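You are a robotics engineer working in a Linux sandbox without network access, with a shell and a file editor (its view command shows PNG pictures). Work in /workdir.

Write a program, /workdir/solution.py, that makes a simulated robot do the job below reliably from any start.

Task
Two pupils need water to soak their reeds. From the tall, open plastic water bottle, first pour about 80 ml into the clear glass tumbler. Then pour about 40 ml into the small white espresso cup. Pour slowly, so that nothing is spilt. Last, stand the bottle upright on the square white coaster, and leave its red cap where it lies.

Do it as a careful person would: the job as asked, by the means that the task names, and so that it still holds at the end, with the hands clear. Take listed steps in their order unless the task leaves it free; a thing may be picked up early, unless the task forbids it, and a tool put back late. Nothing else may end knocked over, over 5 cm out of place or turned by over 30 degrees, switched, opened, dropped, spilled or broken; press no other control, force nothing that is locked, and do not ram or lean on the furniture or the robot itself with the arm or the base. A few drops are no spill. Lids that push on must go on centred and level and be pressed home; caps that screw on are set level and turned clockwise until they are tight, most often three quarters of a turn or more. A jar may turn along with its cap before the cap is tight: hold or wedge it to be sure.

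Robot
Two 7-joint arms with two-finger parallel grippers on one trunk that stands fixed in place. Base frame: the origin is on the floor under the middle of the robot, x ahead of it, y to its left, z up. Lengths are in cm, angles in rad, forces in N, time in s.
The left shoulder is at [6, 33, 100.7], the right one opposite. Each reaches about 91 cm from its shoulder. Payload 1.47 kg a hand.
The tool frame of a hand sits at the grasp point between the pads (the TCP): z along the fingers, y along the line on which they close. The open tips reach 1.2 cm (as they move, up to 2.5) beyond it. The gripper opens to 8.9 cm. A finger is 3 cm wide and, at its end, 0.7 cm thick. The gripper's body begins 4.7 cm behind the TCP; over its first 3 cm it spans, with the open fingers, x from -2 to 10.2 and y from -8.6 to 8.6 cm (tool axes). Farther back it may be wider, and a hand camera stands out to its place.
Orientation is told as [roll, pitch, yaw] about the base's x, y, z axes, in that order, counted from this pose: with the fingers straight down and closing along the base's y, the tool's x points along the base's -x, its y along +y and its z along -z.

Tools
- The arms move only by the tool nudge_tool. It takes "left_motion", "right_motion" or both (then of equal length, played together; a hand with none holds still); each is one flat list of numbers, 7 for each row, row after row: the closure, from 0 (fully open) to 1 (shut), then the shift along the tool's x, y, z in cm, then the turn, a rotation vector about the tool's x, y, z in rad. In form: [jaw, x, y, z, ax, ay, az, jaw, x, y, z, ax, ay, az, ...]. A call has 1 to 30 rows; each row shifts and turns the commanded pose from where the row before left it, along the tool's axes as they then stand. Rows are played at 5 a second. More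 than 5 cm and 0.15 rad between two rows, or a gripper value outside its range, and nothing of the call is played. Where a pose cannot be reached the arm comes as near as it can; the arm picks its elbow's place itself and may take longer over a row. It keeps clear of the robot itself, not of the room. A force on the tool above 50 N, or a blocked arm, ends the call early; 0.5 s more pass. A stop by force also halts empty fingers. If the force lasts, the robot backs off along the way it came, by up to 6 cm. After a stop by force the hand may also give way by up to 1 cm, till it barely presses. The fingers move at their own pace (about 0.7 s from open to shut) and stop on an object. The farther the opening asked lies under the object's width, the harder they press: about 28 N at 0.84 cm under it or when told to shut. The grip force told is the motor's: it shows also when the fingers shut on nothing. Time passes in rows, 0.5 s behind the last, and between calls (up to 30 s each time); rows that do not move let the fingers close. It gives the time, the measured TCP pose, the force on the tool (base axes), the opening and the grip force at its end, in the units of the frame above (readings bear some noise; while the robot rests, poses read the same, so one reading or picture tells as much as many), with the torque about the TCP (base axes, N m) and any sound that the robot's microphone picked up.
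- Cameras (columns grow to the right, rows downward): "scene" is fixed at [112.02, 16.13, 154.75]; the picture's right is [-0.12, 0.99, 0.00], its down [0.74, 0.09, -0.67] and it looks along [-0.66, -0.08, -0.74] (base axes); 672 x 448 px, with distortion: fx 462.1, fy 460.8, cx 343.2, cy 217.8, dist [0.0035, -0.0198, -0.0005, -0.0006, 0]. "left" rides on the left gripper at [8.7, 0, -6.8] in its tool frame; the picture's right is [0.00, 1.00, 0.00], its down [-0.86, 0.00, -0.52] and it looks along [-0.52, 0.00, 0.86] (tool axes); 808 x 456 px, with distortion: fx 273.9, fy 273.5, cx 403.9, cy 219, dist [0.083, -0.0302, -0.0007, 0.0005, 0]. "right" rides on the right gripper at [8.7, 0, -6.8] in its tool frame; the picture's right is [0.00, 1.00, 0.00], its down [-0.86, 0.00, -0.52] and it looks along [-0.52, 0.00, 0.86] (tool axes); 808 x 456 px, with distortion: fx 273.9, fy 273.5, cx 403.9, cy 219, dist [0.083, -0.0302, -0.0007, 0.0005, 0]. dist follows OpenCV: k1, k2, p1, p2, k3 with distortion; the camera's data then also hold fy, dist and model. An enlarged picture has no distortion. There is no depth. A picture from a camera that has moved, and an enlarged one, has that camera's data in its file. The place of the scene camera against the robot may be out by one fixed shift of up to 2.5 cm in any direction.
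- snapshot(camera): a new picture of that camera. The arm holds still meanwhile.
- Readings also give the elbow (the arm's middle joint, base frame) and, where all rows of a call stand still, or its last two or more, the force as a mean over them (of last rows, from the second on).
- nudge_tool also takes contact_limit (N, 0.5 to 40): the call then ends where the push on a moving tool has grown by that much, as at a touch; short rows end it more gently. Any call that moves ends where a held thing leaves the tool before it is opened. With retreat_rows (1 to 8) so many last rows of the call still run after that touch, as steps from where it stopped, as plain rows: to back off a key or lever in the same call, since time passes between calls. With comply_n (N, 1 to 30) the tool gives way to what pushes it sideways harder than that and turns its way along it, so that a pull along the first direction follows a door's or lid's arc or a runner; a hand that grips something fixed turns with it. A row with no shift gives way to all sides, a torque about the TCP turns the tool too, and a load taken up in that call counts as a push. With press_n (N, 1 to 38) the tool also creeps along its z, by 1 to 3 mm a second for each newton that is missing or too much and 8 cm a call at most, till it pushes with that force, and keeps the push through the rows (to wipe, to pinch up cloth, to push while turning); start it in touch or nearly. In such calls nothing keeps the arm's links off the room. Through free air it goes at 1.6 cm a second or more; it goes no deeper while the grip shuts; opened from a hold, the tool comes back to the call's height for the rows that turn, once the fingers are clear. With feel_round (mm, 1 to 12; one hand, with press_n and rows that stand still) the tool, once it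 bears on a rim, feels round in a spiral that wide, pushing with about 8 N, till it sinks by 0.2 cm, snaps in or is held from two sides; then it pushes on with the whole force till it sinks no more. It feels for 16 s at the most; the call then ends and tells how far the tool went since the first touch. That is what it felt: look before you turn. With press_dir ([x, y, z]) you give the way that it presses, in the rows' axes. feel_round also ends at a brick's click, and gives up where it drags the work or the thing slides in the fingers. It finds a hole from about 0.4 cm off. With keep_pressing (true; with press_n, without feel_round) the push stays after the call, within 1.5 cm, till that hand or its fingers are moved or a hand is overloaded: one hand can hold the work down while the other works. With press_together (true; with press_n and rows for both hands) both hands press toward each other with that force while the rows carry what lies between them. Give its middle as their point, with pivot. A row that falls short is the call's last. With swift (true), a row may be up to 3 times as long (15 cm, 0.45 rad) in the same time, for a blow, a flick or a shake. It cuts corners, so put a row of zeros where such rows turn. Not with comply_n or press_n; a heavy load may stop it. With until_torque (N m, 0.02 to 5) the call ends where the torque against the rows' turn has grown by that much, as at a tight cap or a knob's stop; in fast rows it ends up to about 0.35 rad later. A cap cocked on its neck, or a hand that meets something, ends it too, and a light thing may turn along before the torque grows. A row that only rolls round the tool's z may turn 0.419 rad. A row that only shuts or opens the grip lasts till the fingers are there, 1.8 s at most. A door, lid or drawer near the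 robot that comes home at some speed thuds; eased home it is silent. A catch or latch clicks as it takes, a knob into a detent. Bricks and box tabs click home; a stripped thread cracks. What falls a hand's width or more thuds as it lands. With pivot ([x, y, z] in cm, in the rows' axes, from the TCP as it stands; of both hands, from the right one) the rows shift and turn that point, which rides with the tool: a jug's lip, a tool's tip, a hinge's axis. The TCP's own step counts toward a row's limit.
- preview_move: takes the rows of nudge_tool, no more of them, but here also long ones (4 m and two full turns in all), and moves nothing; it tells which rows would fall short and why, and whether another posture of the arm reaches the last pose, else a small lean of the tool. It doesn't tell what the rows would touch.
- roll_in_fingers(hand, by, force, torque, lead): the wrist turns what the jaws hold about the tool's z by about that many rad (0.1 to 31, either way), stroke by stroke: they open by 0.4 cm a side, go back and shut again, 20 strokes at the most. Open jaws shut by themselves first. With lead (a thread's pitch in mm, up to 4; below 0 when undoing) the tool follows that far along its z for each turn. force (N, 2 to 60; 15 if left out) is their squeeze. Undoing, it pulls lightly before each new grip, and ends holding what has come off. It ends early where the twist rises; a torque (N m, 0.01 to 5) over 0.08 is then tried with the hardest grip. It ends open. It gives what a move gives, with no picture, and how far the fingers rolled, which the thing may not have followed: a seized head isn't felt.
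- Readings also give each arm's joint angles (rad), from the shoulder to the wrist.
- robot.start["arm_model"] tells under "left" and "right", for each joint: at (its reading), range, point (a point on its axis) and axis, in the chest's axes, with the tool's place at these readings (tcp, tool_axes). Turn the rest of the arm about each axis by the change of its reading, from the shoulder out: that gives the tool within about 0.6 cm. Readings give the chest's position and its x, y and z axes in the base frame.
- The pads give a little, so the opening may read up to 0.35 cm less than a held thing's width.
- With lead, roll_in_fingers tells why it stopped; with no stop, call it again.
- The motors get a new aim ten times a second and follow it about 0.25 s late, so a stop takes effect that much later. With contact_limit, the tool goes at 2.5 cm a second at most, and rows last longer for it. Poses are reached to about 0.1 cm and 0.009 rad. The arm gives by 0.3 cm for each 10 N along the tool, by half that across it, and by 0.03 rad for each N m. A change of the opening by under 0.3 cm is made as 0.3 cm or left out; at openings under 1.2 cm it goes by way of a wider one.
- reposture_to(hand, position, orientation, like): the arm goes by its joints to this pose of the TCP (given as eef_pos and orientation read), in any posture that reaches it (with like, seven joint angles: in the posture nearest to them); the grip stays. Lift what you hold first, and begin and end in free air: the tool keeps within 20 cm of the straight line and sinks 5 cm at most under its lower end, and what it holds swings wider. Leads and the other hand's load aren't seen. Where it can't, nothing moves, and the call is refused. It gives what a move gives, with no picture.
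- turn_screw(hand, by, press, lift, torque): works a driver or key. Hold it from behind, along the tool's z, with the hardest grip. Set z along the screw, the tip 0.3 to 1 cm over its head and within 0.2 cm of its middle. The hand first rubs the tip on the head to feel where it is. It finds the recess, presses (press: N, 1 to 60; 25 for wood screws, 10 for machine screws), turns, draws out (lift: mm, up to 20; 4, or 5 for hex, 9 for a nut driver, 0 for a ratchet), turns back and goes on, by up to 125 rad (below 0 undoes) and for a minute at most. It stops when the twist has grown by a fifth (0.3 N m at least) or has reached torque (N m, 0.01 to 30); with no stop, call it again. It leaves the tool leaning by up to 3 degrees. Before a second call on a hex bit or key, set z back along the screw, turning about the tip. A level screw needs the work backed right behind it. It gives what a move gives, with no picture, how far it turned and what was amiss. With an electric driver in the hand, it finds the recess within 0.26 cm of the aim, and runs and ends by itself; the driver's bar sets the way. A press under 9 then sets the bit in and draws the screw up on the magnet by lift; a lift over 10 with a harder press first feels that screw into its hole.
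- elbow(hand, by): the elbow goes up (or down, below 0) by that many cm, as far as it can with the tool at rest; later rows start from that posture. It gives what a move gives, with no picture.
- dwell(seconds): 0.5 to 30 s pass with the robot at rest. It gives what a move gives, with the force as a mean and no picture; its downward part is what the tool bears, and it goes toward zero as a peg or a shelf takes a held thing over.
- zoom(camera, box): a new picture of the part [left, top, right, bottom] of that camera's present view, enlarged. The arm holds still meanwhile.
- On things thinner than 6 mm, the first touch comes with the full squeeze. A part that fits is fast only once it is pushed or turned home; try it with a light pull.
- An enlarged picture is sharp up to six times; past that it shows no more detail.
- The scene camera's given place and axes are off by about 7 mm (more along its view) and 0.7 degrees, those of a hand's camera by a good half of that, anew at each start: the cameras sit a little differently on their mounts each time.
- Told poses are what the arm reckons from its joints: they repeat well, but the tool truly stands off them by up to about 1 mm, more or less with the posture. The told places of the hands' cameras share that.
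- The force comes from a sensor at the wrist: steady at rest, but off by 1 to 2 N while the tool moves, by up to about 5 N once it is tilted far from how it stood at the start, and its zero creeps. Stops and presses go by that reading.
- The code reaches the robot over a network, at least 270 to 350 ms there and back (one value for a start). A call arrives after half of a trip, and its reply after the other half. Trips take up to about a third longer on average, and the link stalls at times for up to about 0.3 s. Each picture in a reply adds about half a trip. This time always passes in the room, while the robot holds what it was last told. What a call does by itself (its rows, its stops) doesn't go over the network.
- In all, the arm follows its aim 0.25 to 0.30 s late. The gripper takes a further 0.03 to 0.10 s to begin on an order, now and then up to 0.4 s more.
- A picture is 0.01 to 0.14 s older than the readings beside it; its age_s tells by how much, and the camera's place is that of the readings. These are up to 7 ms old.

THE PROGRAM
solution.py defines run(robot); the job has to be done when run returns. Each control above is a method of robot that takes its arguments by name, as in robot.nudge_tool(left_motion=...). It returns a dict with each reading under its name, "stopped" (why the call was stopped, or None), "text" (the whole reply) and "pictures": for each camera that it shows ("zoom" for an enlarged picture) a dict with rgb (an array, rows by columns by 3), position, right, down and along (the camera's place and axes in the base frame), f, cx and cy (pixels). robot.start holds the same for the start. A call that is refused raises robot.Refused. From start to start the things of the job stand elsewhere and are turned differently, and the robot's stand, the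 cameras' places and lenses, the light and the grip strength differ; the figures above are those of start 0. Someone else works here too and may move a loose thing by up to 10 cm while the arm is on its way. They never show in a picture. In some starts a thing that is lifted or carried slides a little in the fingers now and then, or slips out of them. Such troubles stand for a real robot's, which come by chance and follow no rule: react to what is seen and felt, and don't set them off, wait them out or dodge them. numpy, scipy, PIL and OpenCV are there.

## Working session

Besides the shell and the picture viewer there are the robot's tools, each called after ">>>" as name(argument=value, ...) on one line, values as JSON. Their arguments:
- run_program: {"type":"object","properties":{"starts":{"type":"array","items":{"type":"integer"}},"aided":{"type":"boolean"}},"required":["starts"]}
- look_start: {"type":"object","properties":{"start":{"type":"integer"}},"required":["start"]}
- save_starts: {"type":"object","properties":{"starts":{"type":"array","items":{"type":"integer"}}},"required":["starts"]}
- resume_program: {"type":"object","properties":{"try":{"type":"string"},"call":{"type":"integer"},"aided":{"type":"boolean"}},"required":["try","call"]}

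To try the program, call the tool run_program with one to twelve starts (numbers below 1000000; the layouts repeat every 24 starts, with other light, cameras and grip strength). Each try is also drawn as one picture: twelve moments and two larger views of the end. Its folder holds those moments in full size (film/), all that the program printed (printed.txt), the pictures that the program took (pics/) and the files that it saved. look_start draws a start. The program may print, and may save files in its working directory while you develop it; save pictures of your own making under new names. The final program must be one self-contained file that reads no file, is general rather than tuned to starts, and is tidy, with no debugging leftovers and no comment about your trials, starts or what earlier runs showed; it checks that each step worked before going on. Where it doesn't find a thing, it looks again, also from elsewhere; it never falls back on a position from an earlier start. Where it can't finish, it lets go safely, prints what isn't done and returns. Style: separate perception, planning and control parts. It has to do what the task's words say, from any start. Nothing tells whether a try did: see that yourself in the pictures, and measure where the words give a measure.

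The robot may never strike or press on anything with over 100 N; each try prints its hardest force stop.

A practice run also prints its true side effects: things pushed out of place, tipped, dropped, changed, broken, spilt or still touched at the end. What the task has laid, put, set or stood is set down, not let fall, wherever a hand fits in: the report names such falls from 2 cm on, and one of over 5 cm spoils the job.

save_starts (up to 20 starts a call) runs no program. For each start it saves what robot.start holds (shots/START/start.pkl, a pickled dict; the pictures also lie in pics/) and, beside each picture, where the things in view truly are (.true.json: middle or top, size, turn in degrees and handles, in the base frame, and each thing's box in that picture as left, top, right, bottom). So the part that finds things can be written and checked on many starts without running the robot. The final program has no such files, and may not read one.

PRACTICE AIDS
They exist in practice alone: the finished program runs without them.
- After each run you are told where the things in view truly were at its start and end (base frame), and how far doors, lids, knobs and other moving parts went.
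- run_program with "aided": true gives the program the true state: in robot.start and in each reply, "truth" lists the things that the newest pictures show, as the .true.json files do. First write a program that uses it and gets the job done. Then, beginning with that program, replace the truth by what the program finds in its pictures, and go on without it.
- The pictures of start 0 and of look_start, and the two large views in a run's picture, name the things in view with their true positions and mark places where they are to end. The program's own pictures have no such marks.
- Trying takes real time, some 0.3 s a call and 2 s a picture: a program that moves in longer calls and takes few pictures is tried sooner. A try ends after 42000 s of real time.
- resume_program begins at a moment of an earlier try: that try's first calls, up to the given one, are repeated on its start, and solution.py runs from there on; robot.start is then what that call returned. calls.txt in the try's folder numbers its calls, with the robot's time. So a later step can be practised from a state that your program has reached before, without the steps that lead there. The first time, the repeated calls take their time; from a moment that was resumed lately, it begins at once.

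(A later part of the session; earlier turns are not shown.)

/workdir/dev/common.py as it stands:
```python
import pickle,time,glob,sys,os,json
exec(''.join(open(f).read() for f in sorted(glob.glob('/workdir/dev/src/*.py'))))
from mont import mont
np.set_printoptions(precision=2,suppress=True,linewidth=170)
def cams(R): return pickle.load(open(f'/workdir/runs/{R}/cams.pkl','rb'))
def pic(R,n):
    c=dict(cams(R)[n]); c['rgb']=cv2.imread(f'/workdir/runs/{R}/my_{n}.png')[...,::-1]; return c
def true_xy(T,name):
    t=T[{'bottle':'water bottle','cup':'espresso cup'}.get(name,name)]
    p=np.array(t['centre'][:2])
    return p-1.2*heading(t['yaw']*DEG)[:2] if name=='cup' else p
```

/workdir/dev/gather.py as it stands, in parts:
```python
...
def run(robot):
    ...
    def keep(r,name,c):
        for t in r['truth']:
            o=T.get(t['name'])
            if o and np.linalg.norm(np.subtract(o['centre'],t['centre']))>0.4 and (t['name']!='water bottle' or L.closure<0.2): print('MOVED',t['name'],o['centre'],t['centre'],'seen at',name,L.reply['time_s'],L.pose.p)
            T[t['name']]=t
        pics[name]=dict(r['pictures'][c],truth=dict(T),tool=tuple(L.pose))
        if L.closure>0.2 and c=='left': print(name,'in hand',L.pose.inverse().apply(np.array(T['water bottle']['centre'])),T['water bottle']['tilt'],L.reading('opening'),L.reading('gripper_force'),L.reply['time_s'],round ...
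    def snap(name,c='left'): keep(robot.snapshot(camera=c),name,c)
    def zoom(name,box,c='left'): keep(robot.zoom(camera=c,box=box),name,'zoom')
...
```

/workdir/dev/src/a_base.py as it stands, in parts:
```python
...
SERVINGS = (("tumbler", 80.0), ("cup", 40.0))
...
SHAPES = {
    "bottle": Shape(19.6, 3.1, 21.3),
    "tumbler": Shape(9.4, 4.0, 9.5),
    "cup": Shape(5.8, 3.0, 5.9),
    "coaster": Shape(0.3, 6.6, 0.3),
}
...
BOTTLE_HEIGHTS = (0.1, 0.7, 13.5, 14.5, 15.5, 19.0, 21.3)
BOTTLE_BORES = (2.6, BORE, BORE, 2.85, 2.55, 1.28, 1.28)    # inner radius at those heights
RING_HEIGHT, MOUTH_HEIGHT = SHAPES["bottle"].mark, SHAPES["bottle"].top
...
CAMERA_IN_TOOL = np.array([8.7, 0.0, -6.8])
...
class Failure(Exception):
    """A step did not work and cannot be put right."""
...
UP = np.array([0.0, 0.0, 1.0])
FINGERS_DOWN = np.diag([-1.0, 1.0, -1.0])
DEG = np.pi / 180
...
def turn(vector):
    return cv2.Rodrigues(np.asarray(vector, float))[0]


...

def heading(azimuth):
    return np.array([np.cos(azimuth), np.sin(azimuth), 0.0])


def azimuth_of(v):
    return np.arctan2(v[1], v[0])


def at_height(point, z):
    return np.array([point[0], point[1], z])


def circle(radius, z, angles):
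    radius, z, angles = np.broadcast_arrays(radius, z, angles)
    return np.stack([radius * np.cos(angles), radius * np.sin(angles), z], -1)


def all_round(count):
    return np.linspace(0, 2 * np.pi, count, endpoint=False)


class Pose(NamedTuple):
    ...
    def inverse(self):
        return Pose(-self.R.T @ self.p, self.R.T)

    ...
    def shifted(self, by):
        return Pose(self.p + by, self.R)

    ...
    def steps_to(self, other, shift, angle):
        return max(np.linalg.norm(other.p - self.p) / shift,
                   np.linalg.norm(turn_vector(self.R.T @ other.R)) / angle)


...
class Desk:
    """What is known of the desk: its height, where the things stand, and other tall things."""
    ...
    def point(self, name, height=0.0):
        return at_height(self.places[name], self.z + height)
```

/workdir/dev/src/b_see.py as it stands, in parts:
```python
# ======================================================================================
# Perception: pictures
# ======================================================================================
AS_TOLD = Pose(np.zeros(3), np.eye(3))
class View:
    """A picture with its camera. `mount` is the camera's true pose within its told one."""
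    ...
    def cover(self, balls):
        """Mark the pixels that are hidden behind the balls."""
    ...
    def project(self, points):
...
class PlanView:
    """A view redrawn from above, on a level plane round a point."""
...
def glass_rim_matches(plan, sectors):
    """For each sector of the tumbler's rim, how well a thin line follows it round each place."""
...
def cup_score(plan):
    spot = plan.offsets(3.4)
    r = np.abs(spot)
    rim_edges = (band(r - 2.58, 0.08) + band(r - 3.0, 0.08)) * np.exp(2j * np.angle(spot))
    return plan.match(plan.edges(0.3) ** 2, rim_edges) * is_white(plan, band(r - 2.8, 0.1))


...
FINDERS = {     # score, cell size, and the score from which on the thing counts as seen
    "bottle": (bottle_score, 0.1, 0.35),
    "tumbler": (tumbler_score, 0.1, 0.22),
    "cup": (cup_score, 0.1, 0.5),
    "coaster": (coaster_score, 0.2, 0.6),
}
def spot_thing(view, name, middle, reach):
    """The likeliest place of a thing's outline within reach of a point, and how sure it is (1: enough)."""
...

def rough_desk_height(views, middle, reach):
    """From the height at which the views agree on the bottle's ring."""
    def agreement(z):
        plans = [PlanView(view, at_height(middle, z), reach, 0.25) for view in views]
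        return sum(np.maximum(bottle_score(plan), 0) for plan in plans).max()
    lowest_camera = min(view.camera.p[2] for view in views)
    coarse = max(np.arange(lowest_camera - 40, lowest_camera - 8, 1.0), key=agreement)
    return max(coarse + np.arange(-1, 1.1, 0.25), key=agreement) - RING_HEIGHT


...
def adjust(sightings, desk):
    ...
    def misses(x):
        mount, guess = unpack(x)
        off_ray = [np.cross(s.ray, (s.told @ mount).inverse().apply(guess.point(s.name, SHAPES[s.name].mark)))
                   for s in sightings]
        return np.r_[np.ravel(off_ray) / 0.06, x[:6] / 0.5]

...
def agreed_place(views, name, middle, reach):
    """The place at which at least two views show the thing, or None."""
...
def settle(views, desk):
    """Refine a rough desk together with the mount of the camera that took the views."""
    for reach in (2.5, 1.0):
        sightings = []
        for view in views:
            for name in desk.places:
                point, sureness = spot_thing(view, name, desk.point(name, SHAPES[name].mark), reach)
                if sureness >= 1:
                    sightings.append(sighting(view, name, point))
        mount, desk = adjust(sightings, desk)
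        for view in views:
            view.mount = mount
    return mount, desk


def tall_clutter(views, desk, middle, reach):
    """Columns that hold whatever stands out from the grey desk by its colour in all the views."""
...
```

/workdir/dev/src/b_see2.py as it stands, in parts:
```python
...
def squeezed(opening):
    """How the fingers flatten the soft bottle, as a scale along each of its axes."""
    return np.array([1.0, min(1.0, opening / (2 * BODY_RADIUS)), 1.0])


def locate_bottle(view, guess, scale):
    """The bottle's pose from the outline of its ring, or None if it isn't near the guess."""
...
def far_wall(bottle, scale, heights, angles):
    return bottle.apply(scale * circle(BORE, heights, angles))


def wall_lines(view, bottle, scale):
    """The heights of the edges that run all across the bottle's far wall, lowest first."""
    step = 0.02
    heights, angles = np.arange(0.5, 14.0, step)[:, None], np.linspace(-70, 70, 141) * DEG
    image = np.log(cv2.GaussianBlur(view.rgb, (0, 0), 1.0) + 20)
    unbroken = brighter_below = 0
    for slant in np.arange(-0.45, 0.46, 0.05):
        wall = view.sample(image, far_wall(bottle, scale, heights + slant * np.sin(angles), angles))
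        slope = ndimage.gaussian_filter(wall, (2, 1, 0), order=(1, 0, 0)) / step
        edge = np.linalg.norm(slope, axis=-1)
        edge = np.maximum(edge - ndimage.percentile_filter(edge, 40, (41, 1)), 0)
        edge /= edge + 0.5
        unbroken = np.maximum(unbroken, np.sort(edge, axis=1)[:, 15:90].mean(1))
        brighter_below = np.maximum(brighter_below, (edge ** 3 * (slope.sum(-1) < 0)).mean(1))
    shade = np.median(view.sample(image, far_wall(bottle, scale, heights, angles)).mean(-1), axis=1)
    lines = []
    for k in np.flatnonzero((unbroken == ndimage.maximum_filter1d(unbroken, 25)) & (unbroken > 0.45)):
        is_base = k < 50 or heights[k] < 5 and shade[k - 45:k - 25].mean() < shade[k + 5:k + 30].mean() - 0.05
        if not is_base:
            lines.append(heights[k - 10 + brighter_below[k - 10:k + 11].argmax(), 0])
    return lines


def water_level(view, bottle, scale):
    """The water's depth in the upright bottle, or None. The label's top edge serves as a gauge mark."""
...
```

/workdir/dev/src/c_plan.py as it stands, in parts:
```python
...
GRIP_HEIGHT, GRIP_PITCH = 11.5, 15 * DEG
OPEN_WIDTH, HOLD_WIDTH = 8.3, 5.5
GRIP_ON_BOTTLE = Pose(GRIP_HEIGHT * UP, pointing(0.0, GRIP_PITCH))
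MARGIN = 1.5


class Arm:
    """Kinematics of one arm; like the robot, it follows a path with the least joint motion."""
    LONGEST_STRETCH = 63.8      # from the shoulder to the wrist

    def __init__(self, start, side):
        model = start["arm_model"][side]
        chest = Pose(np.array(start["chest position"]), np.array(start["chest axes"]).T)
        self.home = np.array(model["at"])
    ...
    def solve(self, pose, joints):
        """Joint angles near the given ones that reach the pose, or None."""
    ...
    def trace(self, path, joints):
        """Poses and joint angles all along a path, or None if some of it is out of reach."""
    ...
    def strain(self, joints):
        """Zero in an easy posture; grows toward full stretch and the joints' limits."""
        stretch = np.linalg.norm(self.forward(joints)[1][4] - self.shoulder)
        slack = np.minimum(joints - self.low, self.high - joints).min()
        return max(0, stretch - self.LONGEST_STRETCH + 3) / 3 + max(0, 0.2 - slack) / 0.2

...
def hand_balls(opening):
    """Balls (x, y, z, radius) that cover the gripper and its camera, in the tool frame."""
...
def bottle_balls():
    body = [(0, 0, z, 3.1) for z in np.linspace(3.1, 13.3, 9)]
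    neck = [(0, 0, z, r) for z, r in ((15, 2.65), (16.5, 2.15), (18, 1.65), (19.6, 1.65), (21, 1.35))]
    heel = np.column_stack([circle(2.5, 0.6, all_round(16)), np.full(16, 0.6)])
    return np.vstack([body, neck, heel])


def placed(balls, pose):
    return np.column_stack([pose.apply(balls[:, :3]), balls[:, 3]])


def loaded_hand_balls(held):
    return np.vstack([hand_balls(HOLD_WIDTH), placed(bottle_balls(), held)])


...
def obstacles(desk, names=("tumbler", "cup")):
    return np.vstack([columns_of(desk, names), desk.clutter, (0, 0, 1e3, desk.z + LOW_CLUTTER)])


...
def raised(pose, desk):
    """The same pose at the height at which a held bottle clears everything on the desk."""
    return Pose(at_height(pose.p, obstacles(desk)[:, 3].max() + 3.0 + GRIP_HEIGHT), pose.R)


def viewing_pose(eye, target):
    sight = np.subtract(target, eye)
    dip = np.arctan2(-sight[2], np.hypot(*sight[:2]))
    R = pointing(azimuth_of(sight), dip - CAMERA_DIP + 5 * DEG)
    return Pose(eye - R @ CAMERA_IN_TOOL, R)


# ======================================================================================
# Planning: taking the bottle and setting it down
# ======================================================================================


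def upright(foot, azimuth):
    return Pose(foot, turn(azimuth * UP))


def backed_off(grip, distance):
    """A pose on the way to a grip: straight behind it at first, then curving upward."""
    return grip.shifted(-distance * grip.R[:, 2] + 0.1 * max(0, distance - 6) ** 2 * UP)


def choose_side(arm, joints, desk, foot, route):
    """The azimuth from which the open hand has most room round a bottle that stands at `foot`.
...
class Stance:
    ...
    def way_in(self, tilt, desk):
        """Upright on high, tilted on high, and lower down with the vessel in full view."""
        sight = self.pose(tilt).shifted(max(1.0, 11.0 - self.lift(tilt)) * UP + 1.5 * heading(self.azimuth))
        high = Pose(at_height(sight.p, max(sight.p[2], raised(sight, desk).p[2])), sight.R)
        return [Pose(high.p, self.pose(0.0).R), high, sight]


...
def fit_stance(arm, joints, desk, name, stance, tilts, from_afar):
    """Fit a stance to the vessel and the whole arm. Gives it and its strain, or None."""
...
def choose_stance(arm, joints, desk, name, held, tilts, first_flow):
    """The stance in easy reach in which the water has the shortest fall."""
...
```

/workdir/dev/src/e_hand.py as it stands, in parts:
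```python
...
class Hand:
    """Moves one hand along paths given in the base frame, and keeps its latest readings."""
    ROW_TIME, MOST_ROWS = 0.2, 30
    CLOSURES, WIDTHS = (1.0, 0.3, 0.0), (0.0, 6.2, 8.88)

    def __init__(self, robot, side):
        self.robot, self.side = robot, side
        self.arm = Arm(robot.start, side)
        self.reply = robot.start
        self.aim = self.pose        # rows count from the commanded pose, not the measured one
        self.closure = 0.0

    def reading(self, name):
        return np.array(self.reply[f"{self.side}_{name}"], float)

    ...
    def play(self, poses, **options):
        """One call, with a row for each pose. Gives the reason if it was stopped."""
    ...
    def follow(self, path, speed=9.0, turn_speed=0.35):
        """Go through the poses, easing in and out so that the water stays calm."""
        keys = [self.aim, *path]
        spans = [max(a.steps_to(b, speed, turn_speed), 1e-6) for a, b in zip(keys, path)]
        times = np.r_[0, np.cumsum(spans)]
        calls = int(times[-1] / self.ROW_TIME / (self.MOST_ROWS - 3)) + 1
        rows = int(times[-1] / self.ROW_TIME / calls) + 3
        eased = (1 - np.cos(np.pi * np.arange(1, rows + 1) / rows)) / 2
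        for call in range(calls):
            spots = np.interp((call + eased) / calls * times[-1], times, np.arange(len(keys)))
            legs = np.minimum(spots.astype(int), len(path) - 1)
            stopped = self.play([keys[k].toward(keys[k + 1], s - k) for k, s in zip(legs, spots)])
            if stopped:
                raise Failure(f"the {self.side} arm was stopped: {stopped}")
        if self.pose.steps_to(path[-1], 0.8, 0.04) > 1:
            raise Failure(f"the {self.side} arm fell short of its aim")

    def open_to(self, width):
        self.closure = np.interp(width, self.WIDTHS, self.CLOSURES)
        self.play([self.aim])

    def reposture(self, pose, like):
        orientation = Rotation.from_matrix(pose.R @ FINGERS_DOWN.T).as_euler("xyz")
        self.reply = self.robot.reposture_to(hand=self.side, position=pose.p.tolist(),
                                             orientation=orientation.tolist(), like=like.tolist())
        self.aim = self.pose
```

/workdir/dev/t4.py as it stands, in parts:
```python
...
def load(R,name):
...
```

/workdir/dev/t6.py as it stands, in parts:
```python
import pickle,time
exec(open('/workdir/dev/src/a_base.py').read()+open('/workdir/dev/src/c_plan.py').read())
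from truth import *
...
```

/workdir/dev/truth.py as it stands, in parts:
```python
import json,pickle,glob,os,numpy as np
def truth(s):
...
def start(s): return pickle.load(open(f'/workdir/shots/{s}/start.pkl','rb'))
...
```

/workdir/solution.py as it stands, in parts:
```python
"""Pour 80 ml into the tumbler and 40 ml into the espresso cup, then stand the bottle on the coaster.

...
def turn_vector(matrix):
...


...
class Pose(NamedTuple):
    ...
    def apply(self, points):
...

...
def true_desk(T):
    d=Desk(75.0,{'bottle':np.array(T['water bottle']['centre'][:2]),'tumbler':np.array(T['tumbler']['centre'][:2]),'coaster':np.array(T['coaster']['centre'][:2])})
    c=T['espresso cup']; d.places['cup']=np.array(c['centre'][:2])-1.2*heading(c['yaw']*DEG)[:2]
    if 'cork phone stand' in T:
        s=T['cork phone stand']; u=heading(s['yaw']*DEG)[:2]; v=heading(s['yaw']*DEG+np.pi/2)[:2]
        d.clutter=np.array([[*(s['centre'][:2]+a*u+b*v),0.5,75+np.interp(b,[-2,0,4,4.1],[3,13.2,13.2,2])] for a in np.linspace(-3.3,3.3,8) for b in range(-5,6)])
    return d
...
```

View /workdir/dev/m1.png

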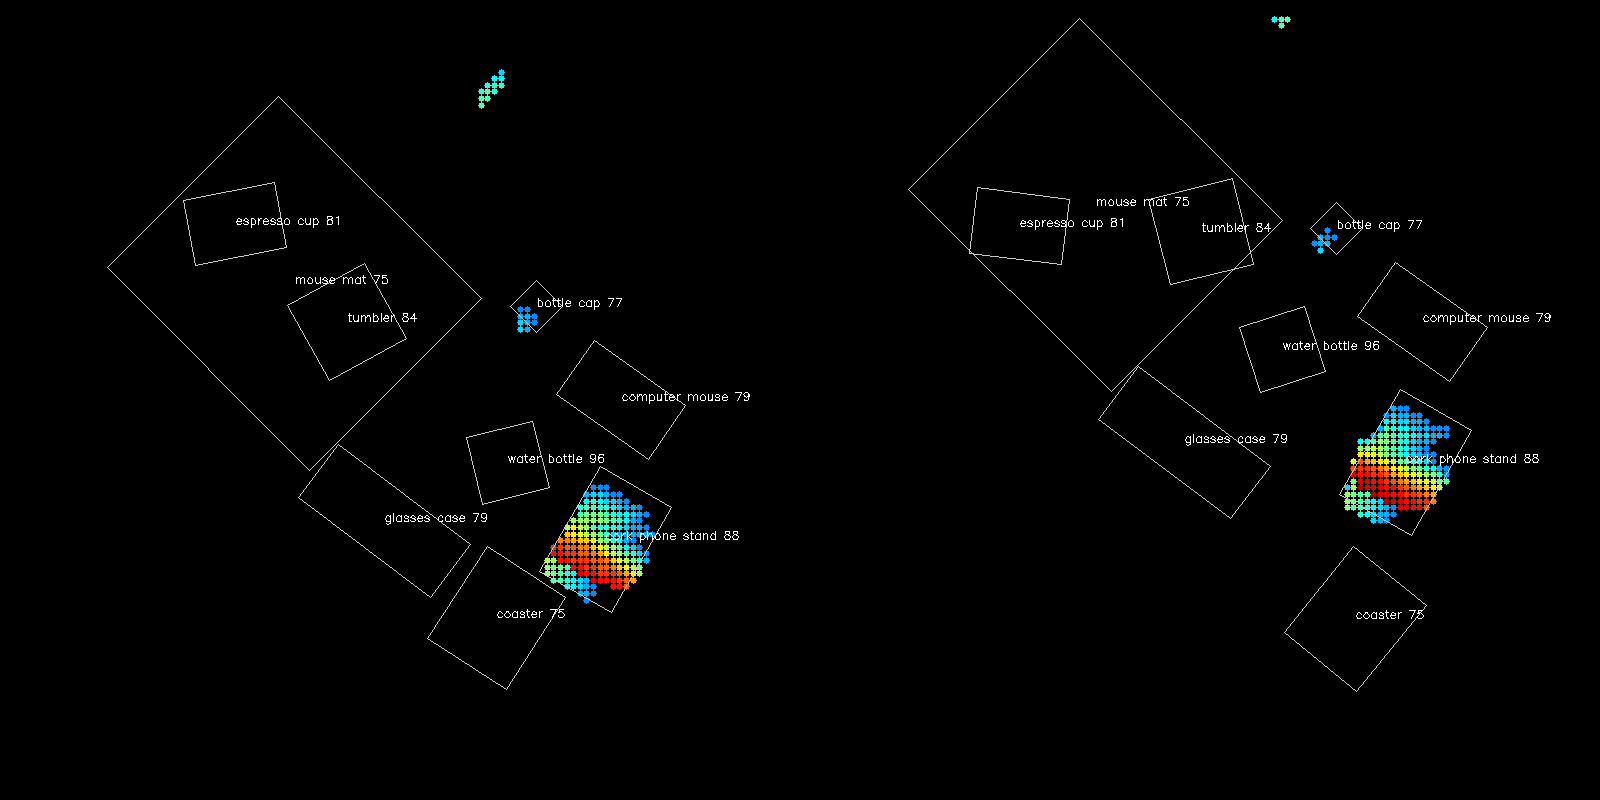

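```bash
cd /workdir/dev && cat > src/d_flow.py <<'EOF'
# ======================================================================================
# Planning: how far and how long to tilt
# ======================================================================================

ROW_TIME, MOST_ROWS = 0.2, 30
CALL_PAUSE = 0.9        # the arm rests this long between two calls
WEIR = 22.0             # flow over the lip, per square of the water's height above it
POUR_HEAD = 0.8         # a slow stream that does not yet break up into drops
TIP_RATE, BACK_RATE = 5 * DEG, 10 * DEG
RUN_UP = 9 * DEG        # a pour begins and ends this far short of the tilt at which water comes


def bottle_slices(top):
    edges = np.linspace(BOTTLE_HEIGHTS[0], top, 151)
    heights = (edges[1:] + edges[:-1]) / 2
    return heights, np.interp(heights, BOTTLE_HEIGHTS, BOTTLE_BORES), edges[1] - edges[0]


def volume_at_level(level):
    _, radii, thickness = bottle_slices(level)
    return np.pi * thickness * np.sum(radii ** 2)


def volume_at_tilt(tilt, head):
    """What the tilted bottle holds with the surface `head` above its lip."""
    heights, radii, thickness = bottle_slices(MOUTH_HEIGHT)
    tilt, head = np.asarray(tilt)[..., None], np.asarray(head)[..., None]
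    surface = BOTTLE_BORES[-1] - ((MOUTH_HEIGHT - heights) * np.cos(tilt) + head) / np.sin(tilt)
    cut = np.clip(surface / radii, -1, 1)
    return thickness * np.sum(radii ** 2 * (np.arccos(cut) - cut * np.sqrt(1 - cut ** 2)), axis=-1)


def tilt_for(volume, head=0.0):
    tilts = np.arange(115, 30, -1) * DEG
    return np.interp(volume, volume_at_tilt(tilts, head), tilts)


def flow(volume, tilt):
    heads = np.linspace(0, 2, 11)
    return WEIR * np.interp(volume, volume_at_tilt(tilt, heads), heads) ** 2


def outflow(volume, tilts):
    """What runs out while the rows with these tilts are played."""
    rows = np.arange(len(tilts))
    ends = (rows + 1) * ROW_TIME + rows // MOST_ROWS * CALL_PAUSE
    times = np.column_stack([ends - 0.999 * ROW_TIME, ends]).ravel()
    step, left = 0.05, volume
    for tilt in np.interp(np.arange(0, ends[-1], step), times, np.r_[tilts[0], np.repeat(tilts, 2)[:-1]]):
        left -= step * flow(left, tilt)
    return volume - left


def plan_tilts(volume, amount):
    """The tilt for each row of a pour: tip to a steady stream, keep it up, and break off in time."""
    ramp, left = [tilt_for(volume) - RUN_UP], volume
    while left > max(volume - amount - 5, 3):
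        ramp.append(min(ramp[-1] + TIP_RATE * ROW_TIME, tilt_for(left, POUR_HEAD)))
        left -= ROW_TIME * flow(left, ramp[-1])
    rest = tilt_for(volume - amount) - RUN_UP

    def broken_off(moment):
        rows = np.arange(len(ramp) + MOST_ROWS)
        tilts = (np.interp(np.minimum(rows, moment), rows[:len(ramp)], ramp)
                 - BACK_RATE * ROW_TIME * np.maximum(rows - moment, 0))
        return tilts[(rows <= moment) | (tilts > rest)]

    moments = np.arange(0, len(ramp), 0.5)
    return broken_off(np.interp(amount, [outflow(volume, broken_off(m)) for m in moments], moments))


EOF
python - <<'EOF'
s=open('src/e_hand.py').read()
s=s.replace('    ROW_TIME, MOST_ROWS = 0.2, 30\n','').replace('self.ROW_TIME','ROW_TIME').replace('self.MOST_ROWS','MOST_ROWS')
s=s.replace('''        self.closure = 0.0
''','''        self.closure = 0.0
        self.mount = AS_TOLD
''')
s=s.rstrip('\n')+'''

    def upward_force(self):
        return self.robot.dwell(seconds=1.0)[f"{self.side}_mean force"][2]

    def look(self, blockers):
        return View(self.robot.snapshot(camera=self.side)["pictures"][self.side], self.mount, blockers)

    def look_closer(self, view, points, blockers=()):
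        """An enlarged picture of the part of the present view that holds the points."""
        size = np.array(view.clear.shape[::-1])
        pixels = np.clip(view.project(points).reshape(-1, 2), 20, size - 20)
        box = [int(v) for v in (*pixels.min(0) - 20, *pixels.max(0) + 20)]
        return View(self.robot.zoom(camera=self.side, box=box)["pictures"]["zoom"], self.mount, blockers)


'''
open('src/e_hand.py','w').write(s)
s=open('src/c_plan.py').read()
s=s.replace('''    """The same pose at the height at which a held bottle clears everything on the desk."""
    return Pose(at_height(pose.p, obstacles(desk)[:, 3].max() + 3.0 + GRIP_HEIGHT), pose.R)
''','''    """The same pose at the height at which the hand, with the bottle or without, clears everything."""
    height = max(obstacles(desk)[:, 3].max() + 3.0 + GRIP_HEIGHT, desk.z + MOUTH_HEIGHT + 7.0)
    return Pose(at_height(pose.p, height), pose.R)
''')
s=s.replace('''    return Pose(eye - R @ CAMERA_IN_TOOL, R)

''','''    return Pose(eye - R @ CAMERA_IN_TOOL, R)


def survey_poses(stations):
    return [viewing_pose(WORK_AREA + eye, WORK_AREA + (*target, 0)) for eye, target in stations]


def search_poses(arm, desk, name):
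    """Level poses from which the camera looks past a held bottle at where a thing last stood."""
    straight = azimuth_of(desk.point(name) - arm.shoulder)
    for swing, aside in ((0, -35), (-40, 35), (0, 35), (-20, -35)):
        foot = desk.point(name) - 16 * heading(straight + (swing + aside) * DEG)
        yield raised(upright(foot, straight + swing * DEG) @ GRIP_ON_BOTTLE, desk)

''')
s=s.replace('''MARGIN = 1.5
''','''MARGIN = 1.5

WORK_AREA, WORK_RADIUS = np.array([70.0, 6.0, 77.0]), 36.0      # what the left hand can serve
SURVEY_ROUNDS = (   # where the camera stands and what it looks at, from the work area's middle
    (((-30, 10, 38), (-6, -4)), ((-15, -13, 42), (4, 0)), ((0, 21, 41), (2, -3)), ((-16, 18, 39), (2, 2))),
    (((-14, 30, 36), (-6, -8)), ((2, 8, 38), (14, 6)), ((-8, -6, 46), (4, -8)), ((-30, 0, 48), (-14, -2))),
)
ELBOW_UP = np.array([0.5, 0.0, 0.0, 1.8, 0.0, 0.2, 0.0])        # leaves the wrist free to roll both ways
LOOKOUT = Pose(np.array([36.0, -36.0, 120.0]), turn(25 * DEG * UP) @ FINGERS_DOWN)     # of the right hand
''')
open('src/c_plan.py','w').write(s)
EOF
cat > src/f_job.py <<'EOF'
# ======================================================================================
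# Control: the job
# ======================================================================================

MOVED_AT_MOST = 13.0    # how far from its last place a thing is looked for
SIGHT_TILT = 64 * DEG   # up to this tilt the camera sees the vessel under the bottle's mouth
TRIES = 4


class BottleLost(Failure):
    """The bottle is no longer between the fingers."""


class Job:
    def __init__(self, robot):
        self.start = robot.start
        self.hand, self.helper = Hand(robot, "left"), Hand(robot, "right")
        self.arm = self.hand.arm
        self.desk = None
        self.held = None        # the bottle's pose in the tool frame
        self.trim = AS_TOLD     # takes the error out of the bottle's pose as the camera sees it
        self.volume = None
        self.poured = {name: 0.0 for name, _ in SERVINGS}
        self.on_coaster = False

    # ---- looking ---------------------------------------------------------------------

    def in_the_way(self):
        balls = hand_balls(self.hand.reading("opening")) if self.held is None else loaded_hand_balls(self.held)
        return placed(balls, self.hand.pose)

    def look(self):
        return self.hand.look(self.in_the_way())

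    def survey(self):
        """Look from several sides until all the things are found, and learn how the cameras sit."""
        views = [View(self.start["pictures"]["left"], blockers=self.in_the_way())]
        self.helper.follow([LOOKOUT], speed=15)
        first = survey_poses(SURVEY_ROUNDS[0])[0].shifted(8 * UP)
        self.hand.follow([Pose(at_height(self.hand.aim.p, LOOKOUT.p[2]), self.hand.aim.R)], speed=15)
        self.hand.reposture(first, self.arm.solve(first, ELBOW_UP))
        for stations in SURVEY_ROUNDS:
            for pose in survey_poses(stations):
                if self.arm.trace([pose], self.hand.joints):
                    self.hand.follow([pose], speed=15, turn_speed=0.45)
                    views.append(self.look())
            z = rough_desk_height(views[1:], WORK_AREA, WORK_RADIUS)
            places = {name: agreed_place(views, name, at_height(WORK_AREA, z + shape.mark), WORK_RADIUS)
                      for name, shape in SHAPES.items()}
            missing = [name for name, place in places.items() if place is None]
            if not missing:
                break
        else:
            raise Failure("could not find the " + " and the ".join(missing))
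        self.hand.mount, self.desk = settle(views, Desk(z, places))
        for view in views:
            view.cover(placed(bottle_balls(), upright(self.desk.point("bottle"), 0.0)))
        self.desk.clutter = tall_clutter(views, self.desk, WORK_AREA, WORK_RADIUS)
        view = self.helper.look(self.in_the_way())
        point, sureness = spot_thing(view, "coaster", self.desk.mark("coaster"), 2.0)
        if sureness >= 1:
            self.helper.mount = AS_TOLD.shifted((self.desk.mark("coaster") - point) @ view.told.R)

    def find(self, name, view, hand=None):
        """Bring a thing's place up to date from the present view. Tells whether it shows."""
        point, sureness = spot_thing(view, name, self.desk.mark(name), 1.0)
        if sureness < 1.2:
            point, sureness = spot_thing(view, name, self.desk.mark(name), MOVED_AT_MOST)
        if 0.4 < sureness < 1.2:
            around = point + circle(SHAPES[name].radius + 1.5, 0, all_round(24))
            closer = (hand or self.hand).look_closer(view, around, self.in_the_way())
            point, sureness = spot_thing(closer, name, point, 1.0)
        if sureness >= 1:
            self.desk.places[name] = point[:2]
        return sureness >= 1

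    def search(self, name):
        """Look for a thing that has gone out of sight, from one side after another."""
        self.rise()
        for pose in search_poses(self.arm, self.desk, name):
            if self.arm.trace([pose], self.hand.joints):
                self.move([pose])
                if self.find(name, self.look()):
                    return
        raise Failure(f"the {name} is no longer to be seen")

    def stands_near(self, name, place, view, hand=None):
        """Whether a thing still stands where the present plan has it. Searches for it if need be."""
        if self.find(name, view, hand):
            return np.linalg.norm(self.desk.places[name] - place) < 1.5
        self.search(name)
        return False

    def check_hold(self):
        """Measure how the bottle now sits in the fingers. Gives the view."""
        for _ in range(TRIES):
            view = self.look()
            guess = self.hand.pose @ self.held @ self.trim.inverse()
            bottle = locate_bottle(view, guess, squeezed(self.hand.reading("opening")))
            if bottle is not None:
                self.held = self.hand.pose.inverse() @ bottle @ self.trim
                return view
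            self.move([self.hand.aim.shifted(0.7 * UP)])
        raise Failure("the camera does not show how the bottle sits in the fingers")

    def gauge(self, least, most):
        """The water in the upright bottle, once two looks from different sides agree; else None."""
        readings = []
        for swing in (14, -28, -12, 26):
            view = self.check_hold()
            bottle, scale = self.hand.pose @ self.held, squeezed(self.hand.reading("opening"))
            wall = far_wall(bottle, scale, np.array([[0.0], [14.0]]), np.linspace(-80, 80, 9) * DEG)
            level = water_level(self.hand.look_closer(view, wall), bottle, scale)
            if level is not None and least < volume_at_level(level) < most:
                readings.append(volume_at_level(level))
                alike = [v for v in readings if abs(v - readings[-1]) < 3]
                if len(alike) > 1:
                    return np.mean(alike)
            turned = Pose(self.hand.aim.p, turn(swing * DEG * UP) @ self.hand.aim.R)
            if self.arm.trace([turned], self.hand.joints):
                self.move([turned])
        return None

    # ---- carrying --------------------------------------------------------------------

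    def move(self, path, **pace):
        try:
            self.hand.follow(path, **pace)
        finally:
            self.feel_bottle()

    def feel_bottle(self):
        if self.held is not None and self.hand.reading("gripper_force") < 3:
            self.desk.places["bottle"] = (self.hand.pose @ self.held).p[:2]
            self.held = None
            raise BottleLost("the bottle slipped out of the fingers")

    def rise(self):
        """Go straight up, clear of everything, and bring a held bottle upright."""
        aim = self.hand.aim
        path = [max(aim, raised(aim, self.desk), key=lambda pose: pose.p[2])]
        if self.held is not None:
            path.append(Pose(path[0].p, righting((aim @ self.held).R[:, 2]) @ aim.R))
        self.move(path)

    def let_go(self):
        self.held = None
        for width in (5.8, 6.4, OPEN_WIDTH):
            self.hand.open_to(width)
        self.move([backed_off(self.hand.aim, 6), backed_off(self.hand.aim, 8)], speed=5)
        self.rise()

    # ---- taking the bottle -----------------------------------------------------------

    def approach(self):
        """Close in on the bottle, look by look. Gives its pose, or None if it has been moved."""
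        stages = (17, 13, 10, 7, 4, 0)
        azimuth = choose_side(self.arm, self.hand.joints, self.desk, self.desk.point("bottle"),
                              lambda grip: [backed_off(grip, distance) for distance in stages])
        standing = upright(self.desk.point("bottle"), azimuth)
        self.move([raised(backed_off(standing @ GRIP_ON_BOTTLE, stages[0]), self.desk)], speed=15)
        if not self.stands_near("bottle", standing.p[:2], self.look()):
            return None
        for distance in stages:
            self.move([backed_off(standing @ GRIP_ON_BOTTLE, distance)])
            view = self.look()
            seen = locate_bottle(view, standing, squeezed(OPEN_WIDTH))
            if seen is None:
                self.find("bottle", view)
                self.move([backed_off(standing @ GRIP_ON_BOTTLE, max(distance, 7))])
                self.rise()
                return None
            ring = (seen @ RING_ON_BOTTLE).p
            self.desk.places["bottle"] = ring[:2]
            standing = upright(self.desk.point("bottle"), azimuth)
        self.trim = seen.inverse() @ upright(ring - RING_HEIGHT * UP, azimuth)
        return seen @ self.trim

    def take_bottle(self):
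        self.hand.open_to(OPEN_WIDTH)
        for _ in range(TRIES):
            bottle = self.approach()
            if bottle is not None:
                break
        else:
            raise Failure("could not get the fingers round the bottle")
        self.move([bottle @ GRIP_ON_BOTTLE])
        for width in (6.6, 6.1, 5.6, 5.1):
            self.hand.open_to(width)
        self.held = self.hand.pose.inverse() @ bottle
        self.feel_bottle()
        self.move([self.hand.aim.shifted(1.5 * UP)], speed=3)
        self.check_hold()
        self.rise()

    def renew_grip_if_slipped(self):
        self.check_hold()
        if self.held.inverse().steps_to(GRIP_ON_BOTTLE, 1.4, 8 * DEG) > 1:
            foot = self.desk.point("bottle")
            self.set_down(foot, self.hover_over(foot))
            self.take_bottle()
            self.check_hold()

    # ---- pouring ---------------------------------------------------------------------

    def line_up(self, name, deepest):
        """Bring the bottle's lip over the vessel. Gives the stance, or None if the vessel has been moved."""
        onset, place = tilt_for(self.volume), self.desk.places[name]
        tilts = np.linspace(min(SIGHT_TILT, onset - 1.5 * RUN_UP), deepest, 9)
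        stance = choose_stance(self.arm, self.hand.joints, self.desk, name, self.held, tilts, onset)
        way = stance.way_in(tilts[0], self.desk)
        for leg in (way[:2], way[2:]):
            self.move(leg)
            view = self.check_hold()
            if not self.stands_near(name, place, view):
                return None
            for other in self.poured.keys() - {name}:
                self.find(other, view)
        fit = fit_stance(self.arm, self.hand.joints, self.desk, name, replace(stance, held=self.held), tilts, False)
        if fit is None:
            return None
        self.move([fit[0].pose(tilts[0])], speed=6)
        return fit[0] if rim_is_at(self.look(), name, self.desk.mark(name)) else None

    def pour(self, name, amount):
        tilts = plan_tilts(self.volume, amount)
        for _ in range(TRIES):
            stance = self.line_up(name, tilts.max())
            if stance is not None:
                break
            self.rise()
        else:
            raise Failure(f"could not bring the bottle over the {name}")
        run_up = [stance.pose(tilt) for tilt in np.linspace(stance.tilts[0], tilts[0], 4)]
        self.move(run_up, turn_speed=0.2)
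        self.check_hold()
        stance = replace(stance, held=self.held)
        for first in range(0, len(tilts), MOST_ROWS):
            if self.hand.play([stance.pose(tilt) for tilt in tilts[first:first + MOST_ROWS]]):
                break
        self.feel_bottle()
        self.move(run_up[::-1], turn_speed=0.2)
        self.move(stance.way_in(stance.tilts[0], self.desk)[2:])
        place = self.desk.places[name]
        if self.find(name, self.check_hold()) and np.linalg.norm(self.desk.places[name] - place) > 1.5:
            print(f"The {name} was moved during the pour; some water may have missed it.")
        self.rise()

    def is_served(self, name, amount):
        return self.poured[name] > amount - max(5.0, 0.09 * amount)

    def serve(self, name, amount):
        """Pour, see by the bottle's level what came out, and top up if it was too little."""
        for _ in range(TRIES):
            if self.is_served(name, amount):
                return
            wanted = amount - self.poured[name]
            if self.volume < wanted + 5:
                raise Failure("there is too little water in the bottle")
            self.renew_grip_if_slipped()
            self.pour(name, wanted)
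            left = self.gauge(self.volume - wanted - 30, self.volume + 5)
            if left is None:
                print(f"The level could not be read after the pour into the {name}; going by the flow.")
                left = self.volume - wanted
            self.poured[name] += self.volume - left
            self.volume = left
        if not self.is_served(name, amount):
            raise Failure(f"too little water runs into the {name}")

    # ---- setting the bottle down -----------------------------------------------------

    def hover_over(self, foot):
        """Carry the bottle to above a spot. Gives the azimuth at which the hand has room there."""
        def route(grip):
            return [raised(grip, self.desk), grip, backed_off(grip, 6), raised(backed_off(grip, 8), self.desk)]
        azimuth = choose_side(self.arm, self.hand.joints, self.desk, foot, route)
        self.move([raised(upright(foot, azimuth) @ self.held.inverse(), self.desk)])
        return azimuth

    def lower_to(self, foot, azimuth):
        self.check_hold()
        self.move([upright(foot, azimuth) @ self.held.inverse()], speed=6)

    def set_down(self, foot, azimuth):
        """Lower the bottle until the desk bears it, and let go."""
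        self.lower_to(foot + 1.5 * UP, azimuth)
        hanging, lowest = self.hand.upward_force(), self.hand.aim.p[2] - 2.5
        for _ in range(TRIES):
            drops = np.arange(0.1, max(self.hand.aim.p[2] - lowest, 0.15), 0.1)
            self.hand.play([self.hand.aim.shifted(-drop * UP) for drop in drops], contact_limit=3)
            if self.hand.upward_force() > hanging + 0.7:
                return self.let_go()
        raise Failure("the bottle does not come to stand")

    def stand_on_coaster(self):
        """The right hand's camera keeps the coaster in sight while the bottle hides it from the left's."""
        self.renew_grip_if_slipped()
        for _ in range(TRIES):
            place = self.desk.places["coaster"]
            azimuth = self.hover_over(self.desk.mark("coaster"))
            if self.stands_near("coaster", place, self.helper.look(self.in_the_way()), self.helper):
                self.lower_to(self.desk.mark("coaster") + 5 * UP, azimuth)
                self.find("coaster", self.helper.look(self.in_the_way()), self.helper)
                if np.linalg.norm(self.desk.places["coaster"] - place) < 1.5:
                    return self.set_down(self.desk.mark("coaster"), azimuth)
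            self.rise()
        raise Failure("could not bring the bottle over the coaster")

    def see_bottle_on_coaster(self):
        self.desk.places["bottle"] = self.desk.places["coaster"]
        view = self.look()
        self.find("coaster", view)
        if not self.find("bottle", view):
            self.search("bottle")
        return np.linalg.norm(self.desk.places["bottle"] - self.desk.places["coaster"]) < 1.6

    # ---- the whole -------------------------------------------------------------------

    def do(self):
        self.survey()
        for _ in range(TRIES):
            try:
                self.take_bottle()
                if self.volume is None:
                    self.volume = self.gauge(0, np.inf)
                if self.volume is None:
                    raise Failure("the water level in the bottle cannot be read")
                for name, amount in SERVINGS:
                    self.serve(name, amount)
                self.stand_on_coaster()
                self.on_coaster = self.see_bottle_on_coaster()
            except BottleLost as mishap:
                print(f"Taking the bottle again: {mishap}.")
                self.let_go()
                self.search("bottle")
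            if self.on_coaster:
                return
        raise Failure("the bottle does not stay in the fingers or on the coaster")

    def give_up(self):
        """Stand a held bottle back where it was taken from, and move the hand clear."""
        if self.desk is not None:
            self.rise()
        if self.held is not None:
            foot = self.desk.point("bottle")
            self.set_down(foot, self.hover_over(foot))

    def report(self):
        for name, amount in SERVINGS:
            state = "Done" if self.is_served(name, amount) else "NOT done"
            print(f"{state}: {amount:.0f} ml into the {name} ({self.poured[name]:.0f} ml poured).")
        print(f"{'Done' if self.on_coaster else 'NOT done'}: the bottle stood on the coaster.")


def run(robot):
    job = Job(robot)
    try:
        job.do()
    except (Failure, robot.Refused) as trouble:
        print(f"Cannot finish: {trouble}.")
        try:
            job.give_up()
        except (Failure, robot.Refused) as further:
            print(f"Cannot put the bottle back: {further}.")
    job.report()
EOF
python - <<'EOF'
s=open('src/a_base.py').read()
s=s.replace('''        return at_height(self.places[name], self.z + height)
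''','''        return at_height(self.places[name], self.z + height)

    def mark(self, name):
        return self.point(name, SHAPES[name].mark)
''')
s=s.replace('''def heading(azimuth):''','''def righting(axis):
    """The shortest turn that sets an axis upright."""
    return turn(np.cross(axis, UP) / np.sinc(np.arccos(min(axis[2], 1.0)) / np.pi))


def heading(azimuth):''')
open('src/a_base.py','w').write(s)
s=open('src/b_see.py').read()
s=s.replace('guess.point(s.name, SHAPES[s.name].mark)','guess.mark(s.name)').replace('desk.point(name, SHAPES[name].mark)','desk.mark(name)')
s=s.replace('''def rough_desk_height(''','''def rim_is_at(view, name, point):
    """Whether as much of a vessel's rim as shows lies round the point."""
    plan = PlanView(view, point, 7.0, 0.1)
    score = glass_rim_matches(plan, 1)[0] if name == "tumbler" else cup_score(plan)
    distance = np.linalg.norm(plan.points - point, axis=-1)
    return score[distance < 0.5].max() > max(0.5 * FINDERS[name][2], score[distance > 1.0].max())


def rough_desk_height(''')
open('src/b_see.py','w').write(s)
EOF
cat > t16.py <<'EOF'
from common import *
from truth import start
for V,a in ((268,80),(188,40),(215,80),(135,40),(130,8),(150,80),(70,40),(380,80)):
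    t=time.time(); T=plan_tilts(V,a); print(V,a,len(T),T.argmax(),round(tilt_for(V)/DEG,1),round(T.max()/DEG,1),round(outflow(V,T),1),'sens/deg',round(outflow(V,T+0.5*DEG)-outflow(V,T-0.5*DEG),1),round(time.time()-t,2))
print(volume_at_level(9.71),volume_at_level(6.61))
M=pickle.load(open('mounts.pkl','rb'))
for R in M:
  for n in ('tumbler','cup'):
    c=pic(R,n+'_pre'); v=View(c,Pose(*M[R]),placed(loaded_hand_balls(GRIP_ON_BOTTLE.inverse()),Pose(*c['tool'])))
    P=at_height(true_xy(c['truth'],n),75.1+SHAPES[n].mark)
    print(R,n,[rim_is_at(v,n,P+d) for d in ([0,0,0],[1.2,0,0],[0,1.2,0],[-3,3,0],[8,0,0],[-8,3,0])])
arm=Arm(start(0),'left'); f=survey_poses(SURVEY_ROUNDS[0])[0].shifted(8*UP); q=arm.solve(f,ELBOW_UP); print(q)
for r in SURVEY_ROUNDS:
    for p in survey_poses(r):
        s=arm.trace([p],q); print(p.p,s and s[-1][1],s and arm.strain(s[-1][1])); q=s[-1][1] if s else q
EOF
python t16.py
```

```text
268 80 44 37 82.6 89.5 79.9 sens/deg 19.5 0.44
188 40 32 25 86.2 91.6 40.0 sens/deg 14.0 0.22
215 80 44 37 85.0 91.9 79.9 sens/deg 18.9 0.44
135 40 32 25 88.6 94.2 40.0 sens/deg 13.2 0.21
130 8 21 13 88.8 92.8 7.9 sens/deg 4.9 0.09
150 80 45 37 87.9 95.2 79.9 sens/deg 16.7 0.46
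70 40 33 25 91.8 98.8 39.9 sens/deg 8.6 0.23
380 80 45 38 76.4 84.6 80.0 sens/deg 18.4 0.46
269.558091945549 181.90472778632122
005_start1 tumbler [np.True_, np.False_, np.False_, np.False_, np.False_, np.False_]
005_start1 cup [np.True_, np.False_, np.False_, np.False_, np.False_, np.False_]
005_start2 tumbler [np.True_, np.False_, np.False_, np.False_, np.False_, np.False_]
005_start2 cup [np.True_, np.False_, np.False_, np.False_, np.False_, np.False_]
[ 0.53 -0.92 -0.06  2.88  0.09  0.1  -0.15]
[ 41.71  15.   104.14] [ 0.6  -0.76 -0.13  3.04  0.09 -0.23 -0.18] 0.7227926524674979
[ 55.46  -6.68 107.97] [-1.33 -1.16  1.52  1.39  0.35  1.18  1.11] 0.0
[ 70.07  26.12 106.99] [-0.89  1.02  1.34  1.22 -0.02  1.28 -1.37] 0.0
[ 54.84  23.25 105.02] [-1.97  0.68  2.13  2.57  0.26  0.11 -0.96] 0.0
[ 56.83  32.07 102.71] [-1.61  1.2   1.6   2.03  0.09  0.95 -1.53] 0.0
[ 70.47  14.26 104.07] [ 0.02  0.23  0.27  1.89 -0.45  0.29  0.48] 0.0
[ 59.92   0.35 112.16] [ 0.24  0.07  0.38  1.8  -0.52  0.68  0.76] 0.0
[ 38.62   6.17 114.05] [ 0.4  -0.69  0.38  2.4  -0.3   0.76  0.8 ] 0.0
```

```bash
cd /workdir/dev && head -3 ../runs/005_start1/printed.txt; grep -A1 "_sight" ../runs/005_start*/printed.txt | grep -v "in hand"; python - <<'EOF'
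s=open('src/c_plan.py').read()
s=s.replace('(((-30, 10, 38), (-6, -4)), ((-15, -13, 42), (4, 0)),','(((-26, 6, 42), (-8, -6)), ((-15, -13, 42), (5, 1)),')
s=s.replace('(((-14, 30, 36), (-6, -8)), ((2, 8, 38), (14, 6)),','(((-8, 28, 39), (-2, -6)), ((2, 8, 39), (14, 6)),')
open('src/c_plan.py','w').write(s)
EOF
python t16.py | tail -9
```

```text
[ 0.54 -0.83 -0.08  2.76  0.24  0.4  -0.39] [ 0.6  -0.85 -0.14  2.6   0.08  0.57 -0.25]
empty [-2.28, 0.85, 1.31]
closed in hand [-0.75 -0.1   0.29] 0 5.54 13.4 50.4 71
../runs/005_start1/printed.txt-[ 0.13  0.61  0.12  1.71  0.52 -0.01 -1.79]
--
../runs/005_start1/printed.txt-[ 0.13  0.89 -0.06  1.32  0.59  0.11 -1.77]
--
../runs/005_start2/printed.txt-[ 0.32  0.96 -0.05  1.24  0.62 -0.09 -1.73]
--
../runs/005_start2/printed.txt-[ 0.1   0.86 -0.03  1.38  0.54  0.07 -1.74]
[ 0.52 -0.73 -0.03  2.56  0.15  0.39 -0.2 ]
[ 44.23  11.85 107.96] [ 0.58 -0.68 -0.06  2.76  0.18  0.13 -0.25] 0.0
[ 55.68  -6.52 107.99] [-1.34 -1.02  1.67  1.4   0.1   1.14  1.25] 0.0
[ 70.07  26.12 106.99] [-0.9   1.28  1.67  1.2  -0.43  1.34 -1.17] 0.0
[ 54.84  23.25 105.02] [-1.83  0.85  1.9   2.54 -0.64  0.15 -0.27] 0.0
[ 62.52  31.06 105.37] [-1.33  1.49  1.79  1.73 -0.44  1.13 -1.12] 0.0
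[ 70.39  14.27 105.08] [-0.47  0.3   0.82  1.84 -0.74  0.4   0.66] 0.0
[ 59.92   0.35 112.16] [-0.31  0.12  0.97  1.79 -0.62  0.71  0.82] 0.0
[ 38.62   6.17 114.05] [ 0.05 -0.82  0.63  2.41  0.1   0.74  0.5 ] 0.0
```

```bash
cd /workdir/dev && cat > logwrap.py <<'EOF'


# ---------------- development logging ----------------
import pickle, time, traceback
np.set_printoptions(precision=2, suppress=True, linewidth=200)
LOG=[]; TRUE={}; LINES=[]; T0=time.time(); JOB=[None]; NOW=[0,0]
def say(*a): LINES.append('#%d t=%.1f r=%d '%(NOW[1],NOW[0],time.time()-T0)+' '.join(str(x) for x in a))
def txy(name):
    t=TRUE.get({'bottle':'water bottle','cup':'espresso cup'}.get(name,name))
    if t is None: return np.zeros(2)
    p=np.array(t['centre'][:2]); return p-1.2*heading(t['yaw']*DEG)[:2] if name=='cup' else p
class Proxy:
    def __init__(s,r):
        s.r=r; s.Refused=r.Refused; s.start=r.start; s.note('start',{},r.start)
    def note(s,name,k,r):
        NOW[0]=r.get('time_s',NOW[0]); j=JOB[0]
        for t in r.get('truth',[]):
            o=TRUE.get(t['name'])
            if o and 'centre' in t and np.linalg.norm(np.subtract(o['centre'],t['centre']))>0.35 and (t['name']!='water bottle' or j.held is None): say('MOVED',t['name'],o['centre'],t['centre'],'hand',j.hand.pose.p)
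            TRUE[t['name']]=t
        e={a:b for a,b in r.items() if a not in('pictures','truth')}
        e['cams']={}
        for c,p in r.get('pictures',{}).items():
            e['cams'][c]={a:b for a,b in p.items() if a!='rgb'}; cv2.imwrite('my_%03d_%s.png'%(NOW[1],c),p['rgb'][...,::-1])
        if j: e.update(tool=tuple(j.hand.pose),held=j.held and tuple(j.held),mount=tuple(j.hand.mount),rmount=tuple(j.helper.mount),opening=float(j.hand.reading('opening')),where=[f.name for f in traceback.extract_stack() if hasattr(Job,f.name)])
        e['true']=dict(TRUE); LOG.append((name,k,e))
        if r.get('stopped'): say('STOPPED',r['stopped'])
        if 'sound' in r.get('text',''): say('SOUND',[l for l in r['text'].splitlines() if 'sound' in l])
    def __getattr__(s,name):
        def f(**k):
            NOW[1]+=1; r=getattr(s.r,name)(**k); s.note(name,k,r); return r
        return f
def after(owner,name,g):
    f=globals()[name] if owner is None else getattr(owner,name)
    def w(*a,**k):
        r=f(*a,**k); g(r,*a,**k); return r
    if owner is None: globals()[name]=w
    else: setattr(owner,name,w)
def relhold(j):
    r=GRIP_ON_BOTTLE@j.held; return r.apply(GRIP_HEIGHT*UP)-GRIP_HEIGHT*UP,turn_vector(r.R)/DEG
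after(Job,'survey',lambda r,j:say('survey z %.2f'%j.desk.z,{n:p-txy(n) for n,p in j.desk.places.items()},'mount',j.hand.mount.p,turn_vector(j.hand.mount.R)/DEG,j.helper.mount.p,'clutter',len(j.desk.clutter),j.desk.clutter[:,3].max(initial=0),'q',j.hand.joints))
after(None,'spot_thing',lambda r,v,n,m,reach:JOB[0].desk is not None and say('   spot',n,reach,'%.2f'%r[1],r[0][:2]-txy(n)))
after(None,'locate_bottle',lambda r,v,g,s:(r is None or JOB[0].held is None) and say('  ring',r and ((r@RING_ON_BOTTLE).p-at_height(txy('bottle'),94.6),r.R[2,:2]/DEG)))
after(Job,'check_hold',lambda r,j:say('  hold',*relhold(j),j.hand.reading('opening'),j.hand.reading('gripper_force'),'err',(j.hand.pose@j.held).apply(10.65*UP)-TRUE.get('water bottle',{'centre':0})['centre'],'q',j.hand.joints))
after(None,'wall_lines',lambda r,*a:say('  lines',np.array(r)))
after(None,'water_level',lambda r,*a:say('  level',r and (round(r,2),round(volume_at_level(r),1))))
after(None,'choose_side',lambda r,arm,q,d,f,_:say('side %.0f swing %.0f'%(r/DEG,(r-azimuth_of(f-arm.shoulder))/DEG)))
after(None,'choose_stance',lambda r,*a:say('stance az %.0f spin %.0f'%(r.azimuth/DEG,r.spin/DEG),np.array(r.lifts)))
after(None,'rim_is_at',lambda r,v,n,p:say('rim',n,r))
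after(None,'plan_tilts',lambda r,v,a:(say('PLAN V %.1f want %.1f'%(v,a),len(r),'max %.2f'%(r.max()/DEG)),LOG.append(('plan',{},dict(v=v,a=a,tilts=r,n=NOW[1])))))
after(Job,'gauge',lambda r,*a:(say('GAUGE',r),LOG.append(('gauge',{},dict(v=r)))))
after(Hand,'upward_force',lambda r,h:say('force',r,h.pose.p))
after(Job,'__init__',lambda r,j,robot:JOB.__setitem__(0,j))
real_run=run
def run(robot):
    try: real_run(Proxy(robot))
    except Exception: say(traceback.format_exc()); print(traceback.format_exc()[-600:])
    finally:
        open('trace.txt','w').write('\n'.join(LINES)+'\n'); pickle.dump(LOG,open('log.pkl','wb'))
        print('real',round(time.time()-T0),'sim',NOW[0])
EOF
cat > dry.py <<'EOF'
_pt=plan_tilts
def plan_tilts(v,a):
    class A(np.ndarray):
        def max(s): return top
    top=_pt(v,a).max(); return np.array([tilt_for(JOB[0].volume)-RUN_UP]*2).view(A)
def _serve(j,name,amount):
    j.renew_grip_if_slipped(); j.pour(name,amount); j.poured[name]=amount
Job.serve=_serve
EOF
cat > build.sh <<'EOF'
#!/bin/bash
cd /workdir/dev; cat src/*.py "$@" > ../solution.py; python -m py_compile ../solution.py && wc -l ../solution.py; rm -rf ../__pycache__
EOF
chmod +x build.sh; ls src; ./build.sh logwrap.py dry.py; grep -n "^# [A-Z]" ../solution.py
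```

```text
a_base.py
b_see.py
b_see2.py
c_plan.py
d_flow.py
e_hand.py
f_job.py
1363 ../solution.py
17:# The job and the sizes of its things
54:# Geometry
147:# Perception: pictures
249:# Perception: the things on the desk
413:# Perception: the bottle from close by
493:# Planning: the arm and its room
662:# Planning: taking the bottle and setting it down
695:# Planning: where to hold the bottle for a pour
778:# Planning: how far and how long to tilt
849:# Control: one hand
931:# Control: the job
```

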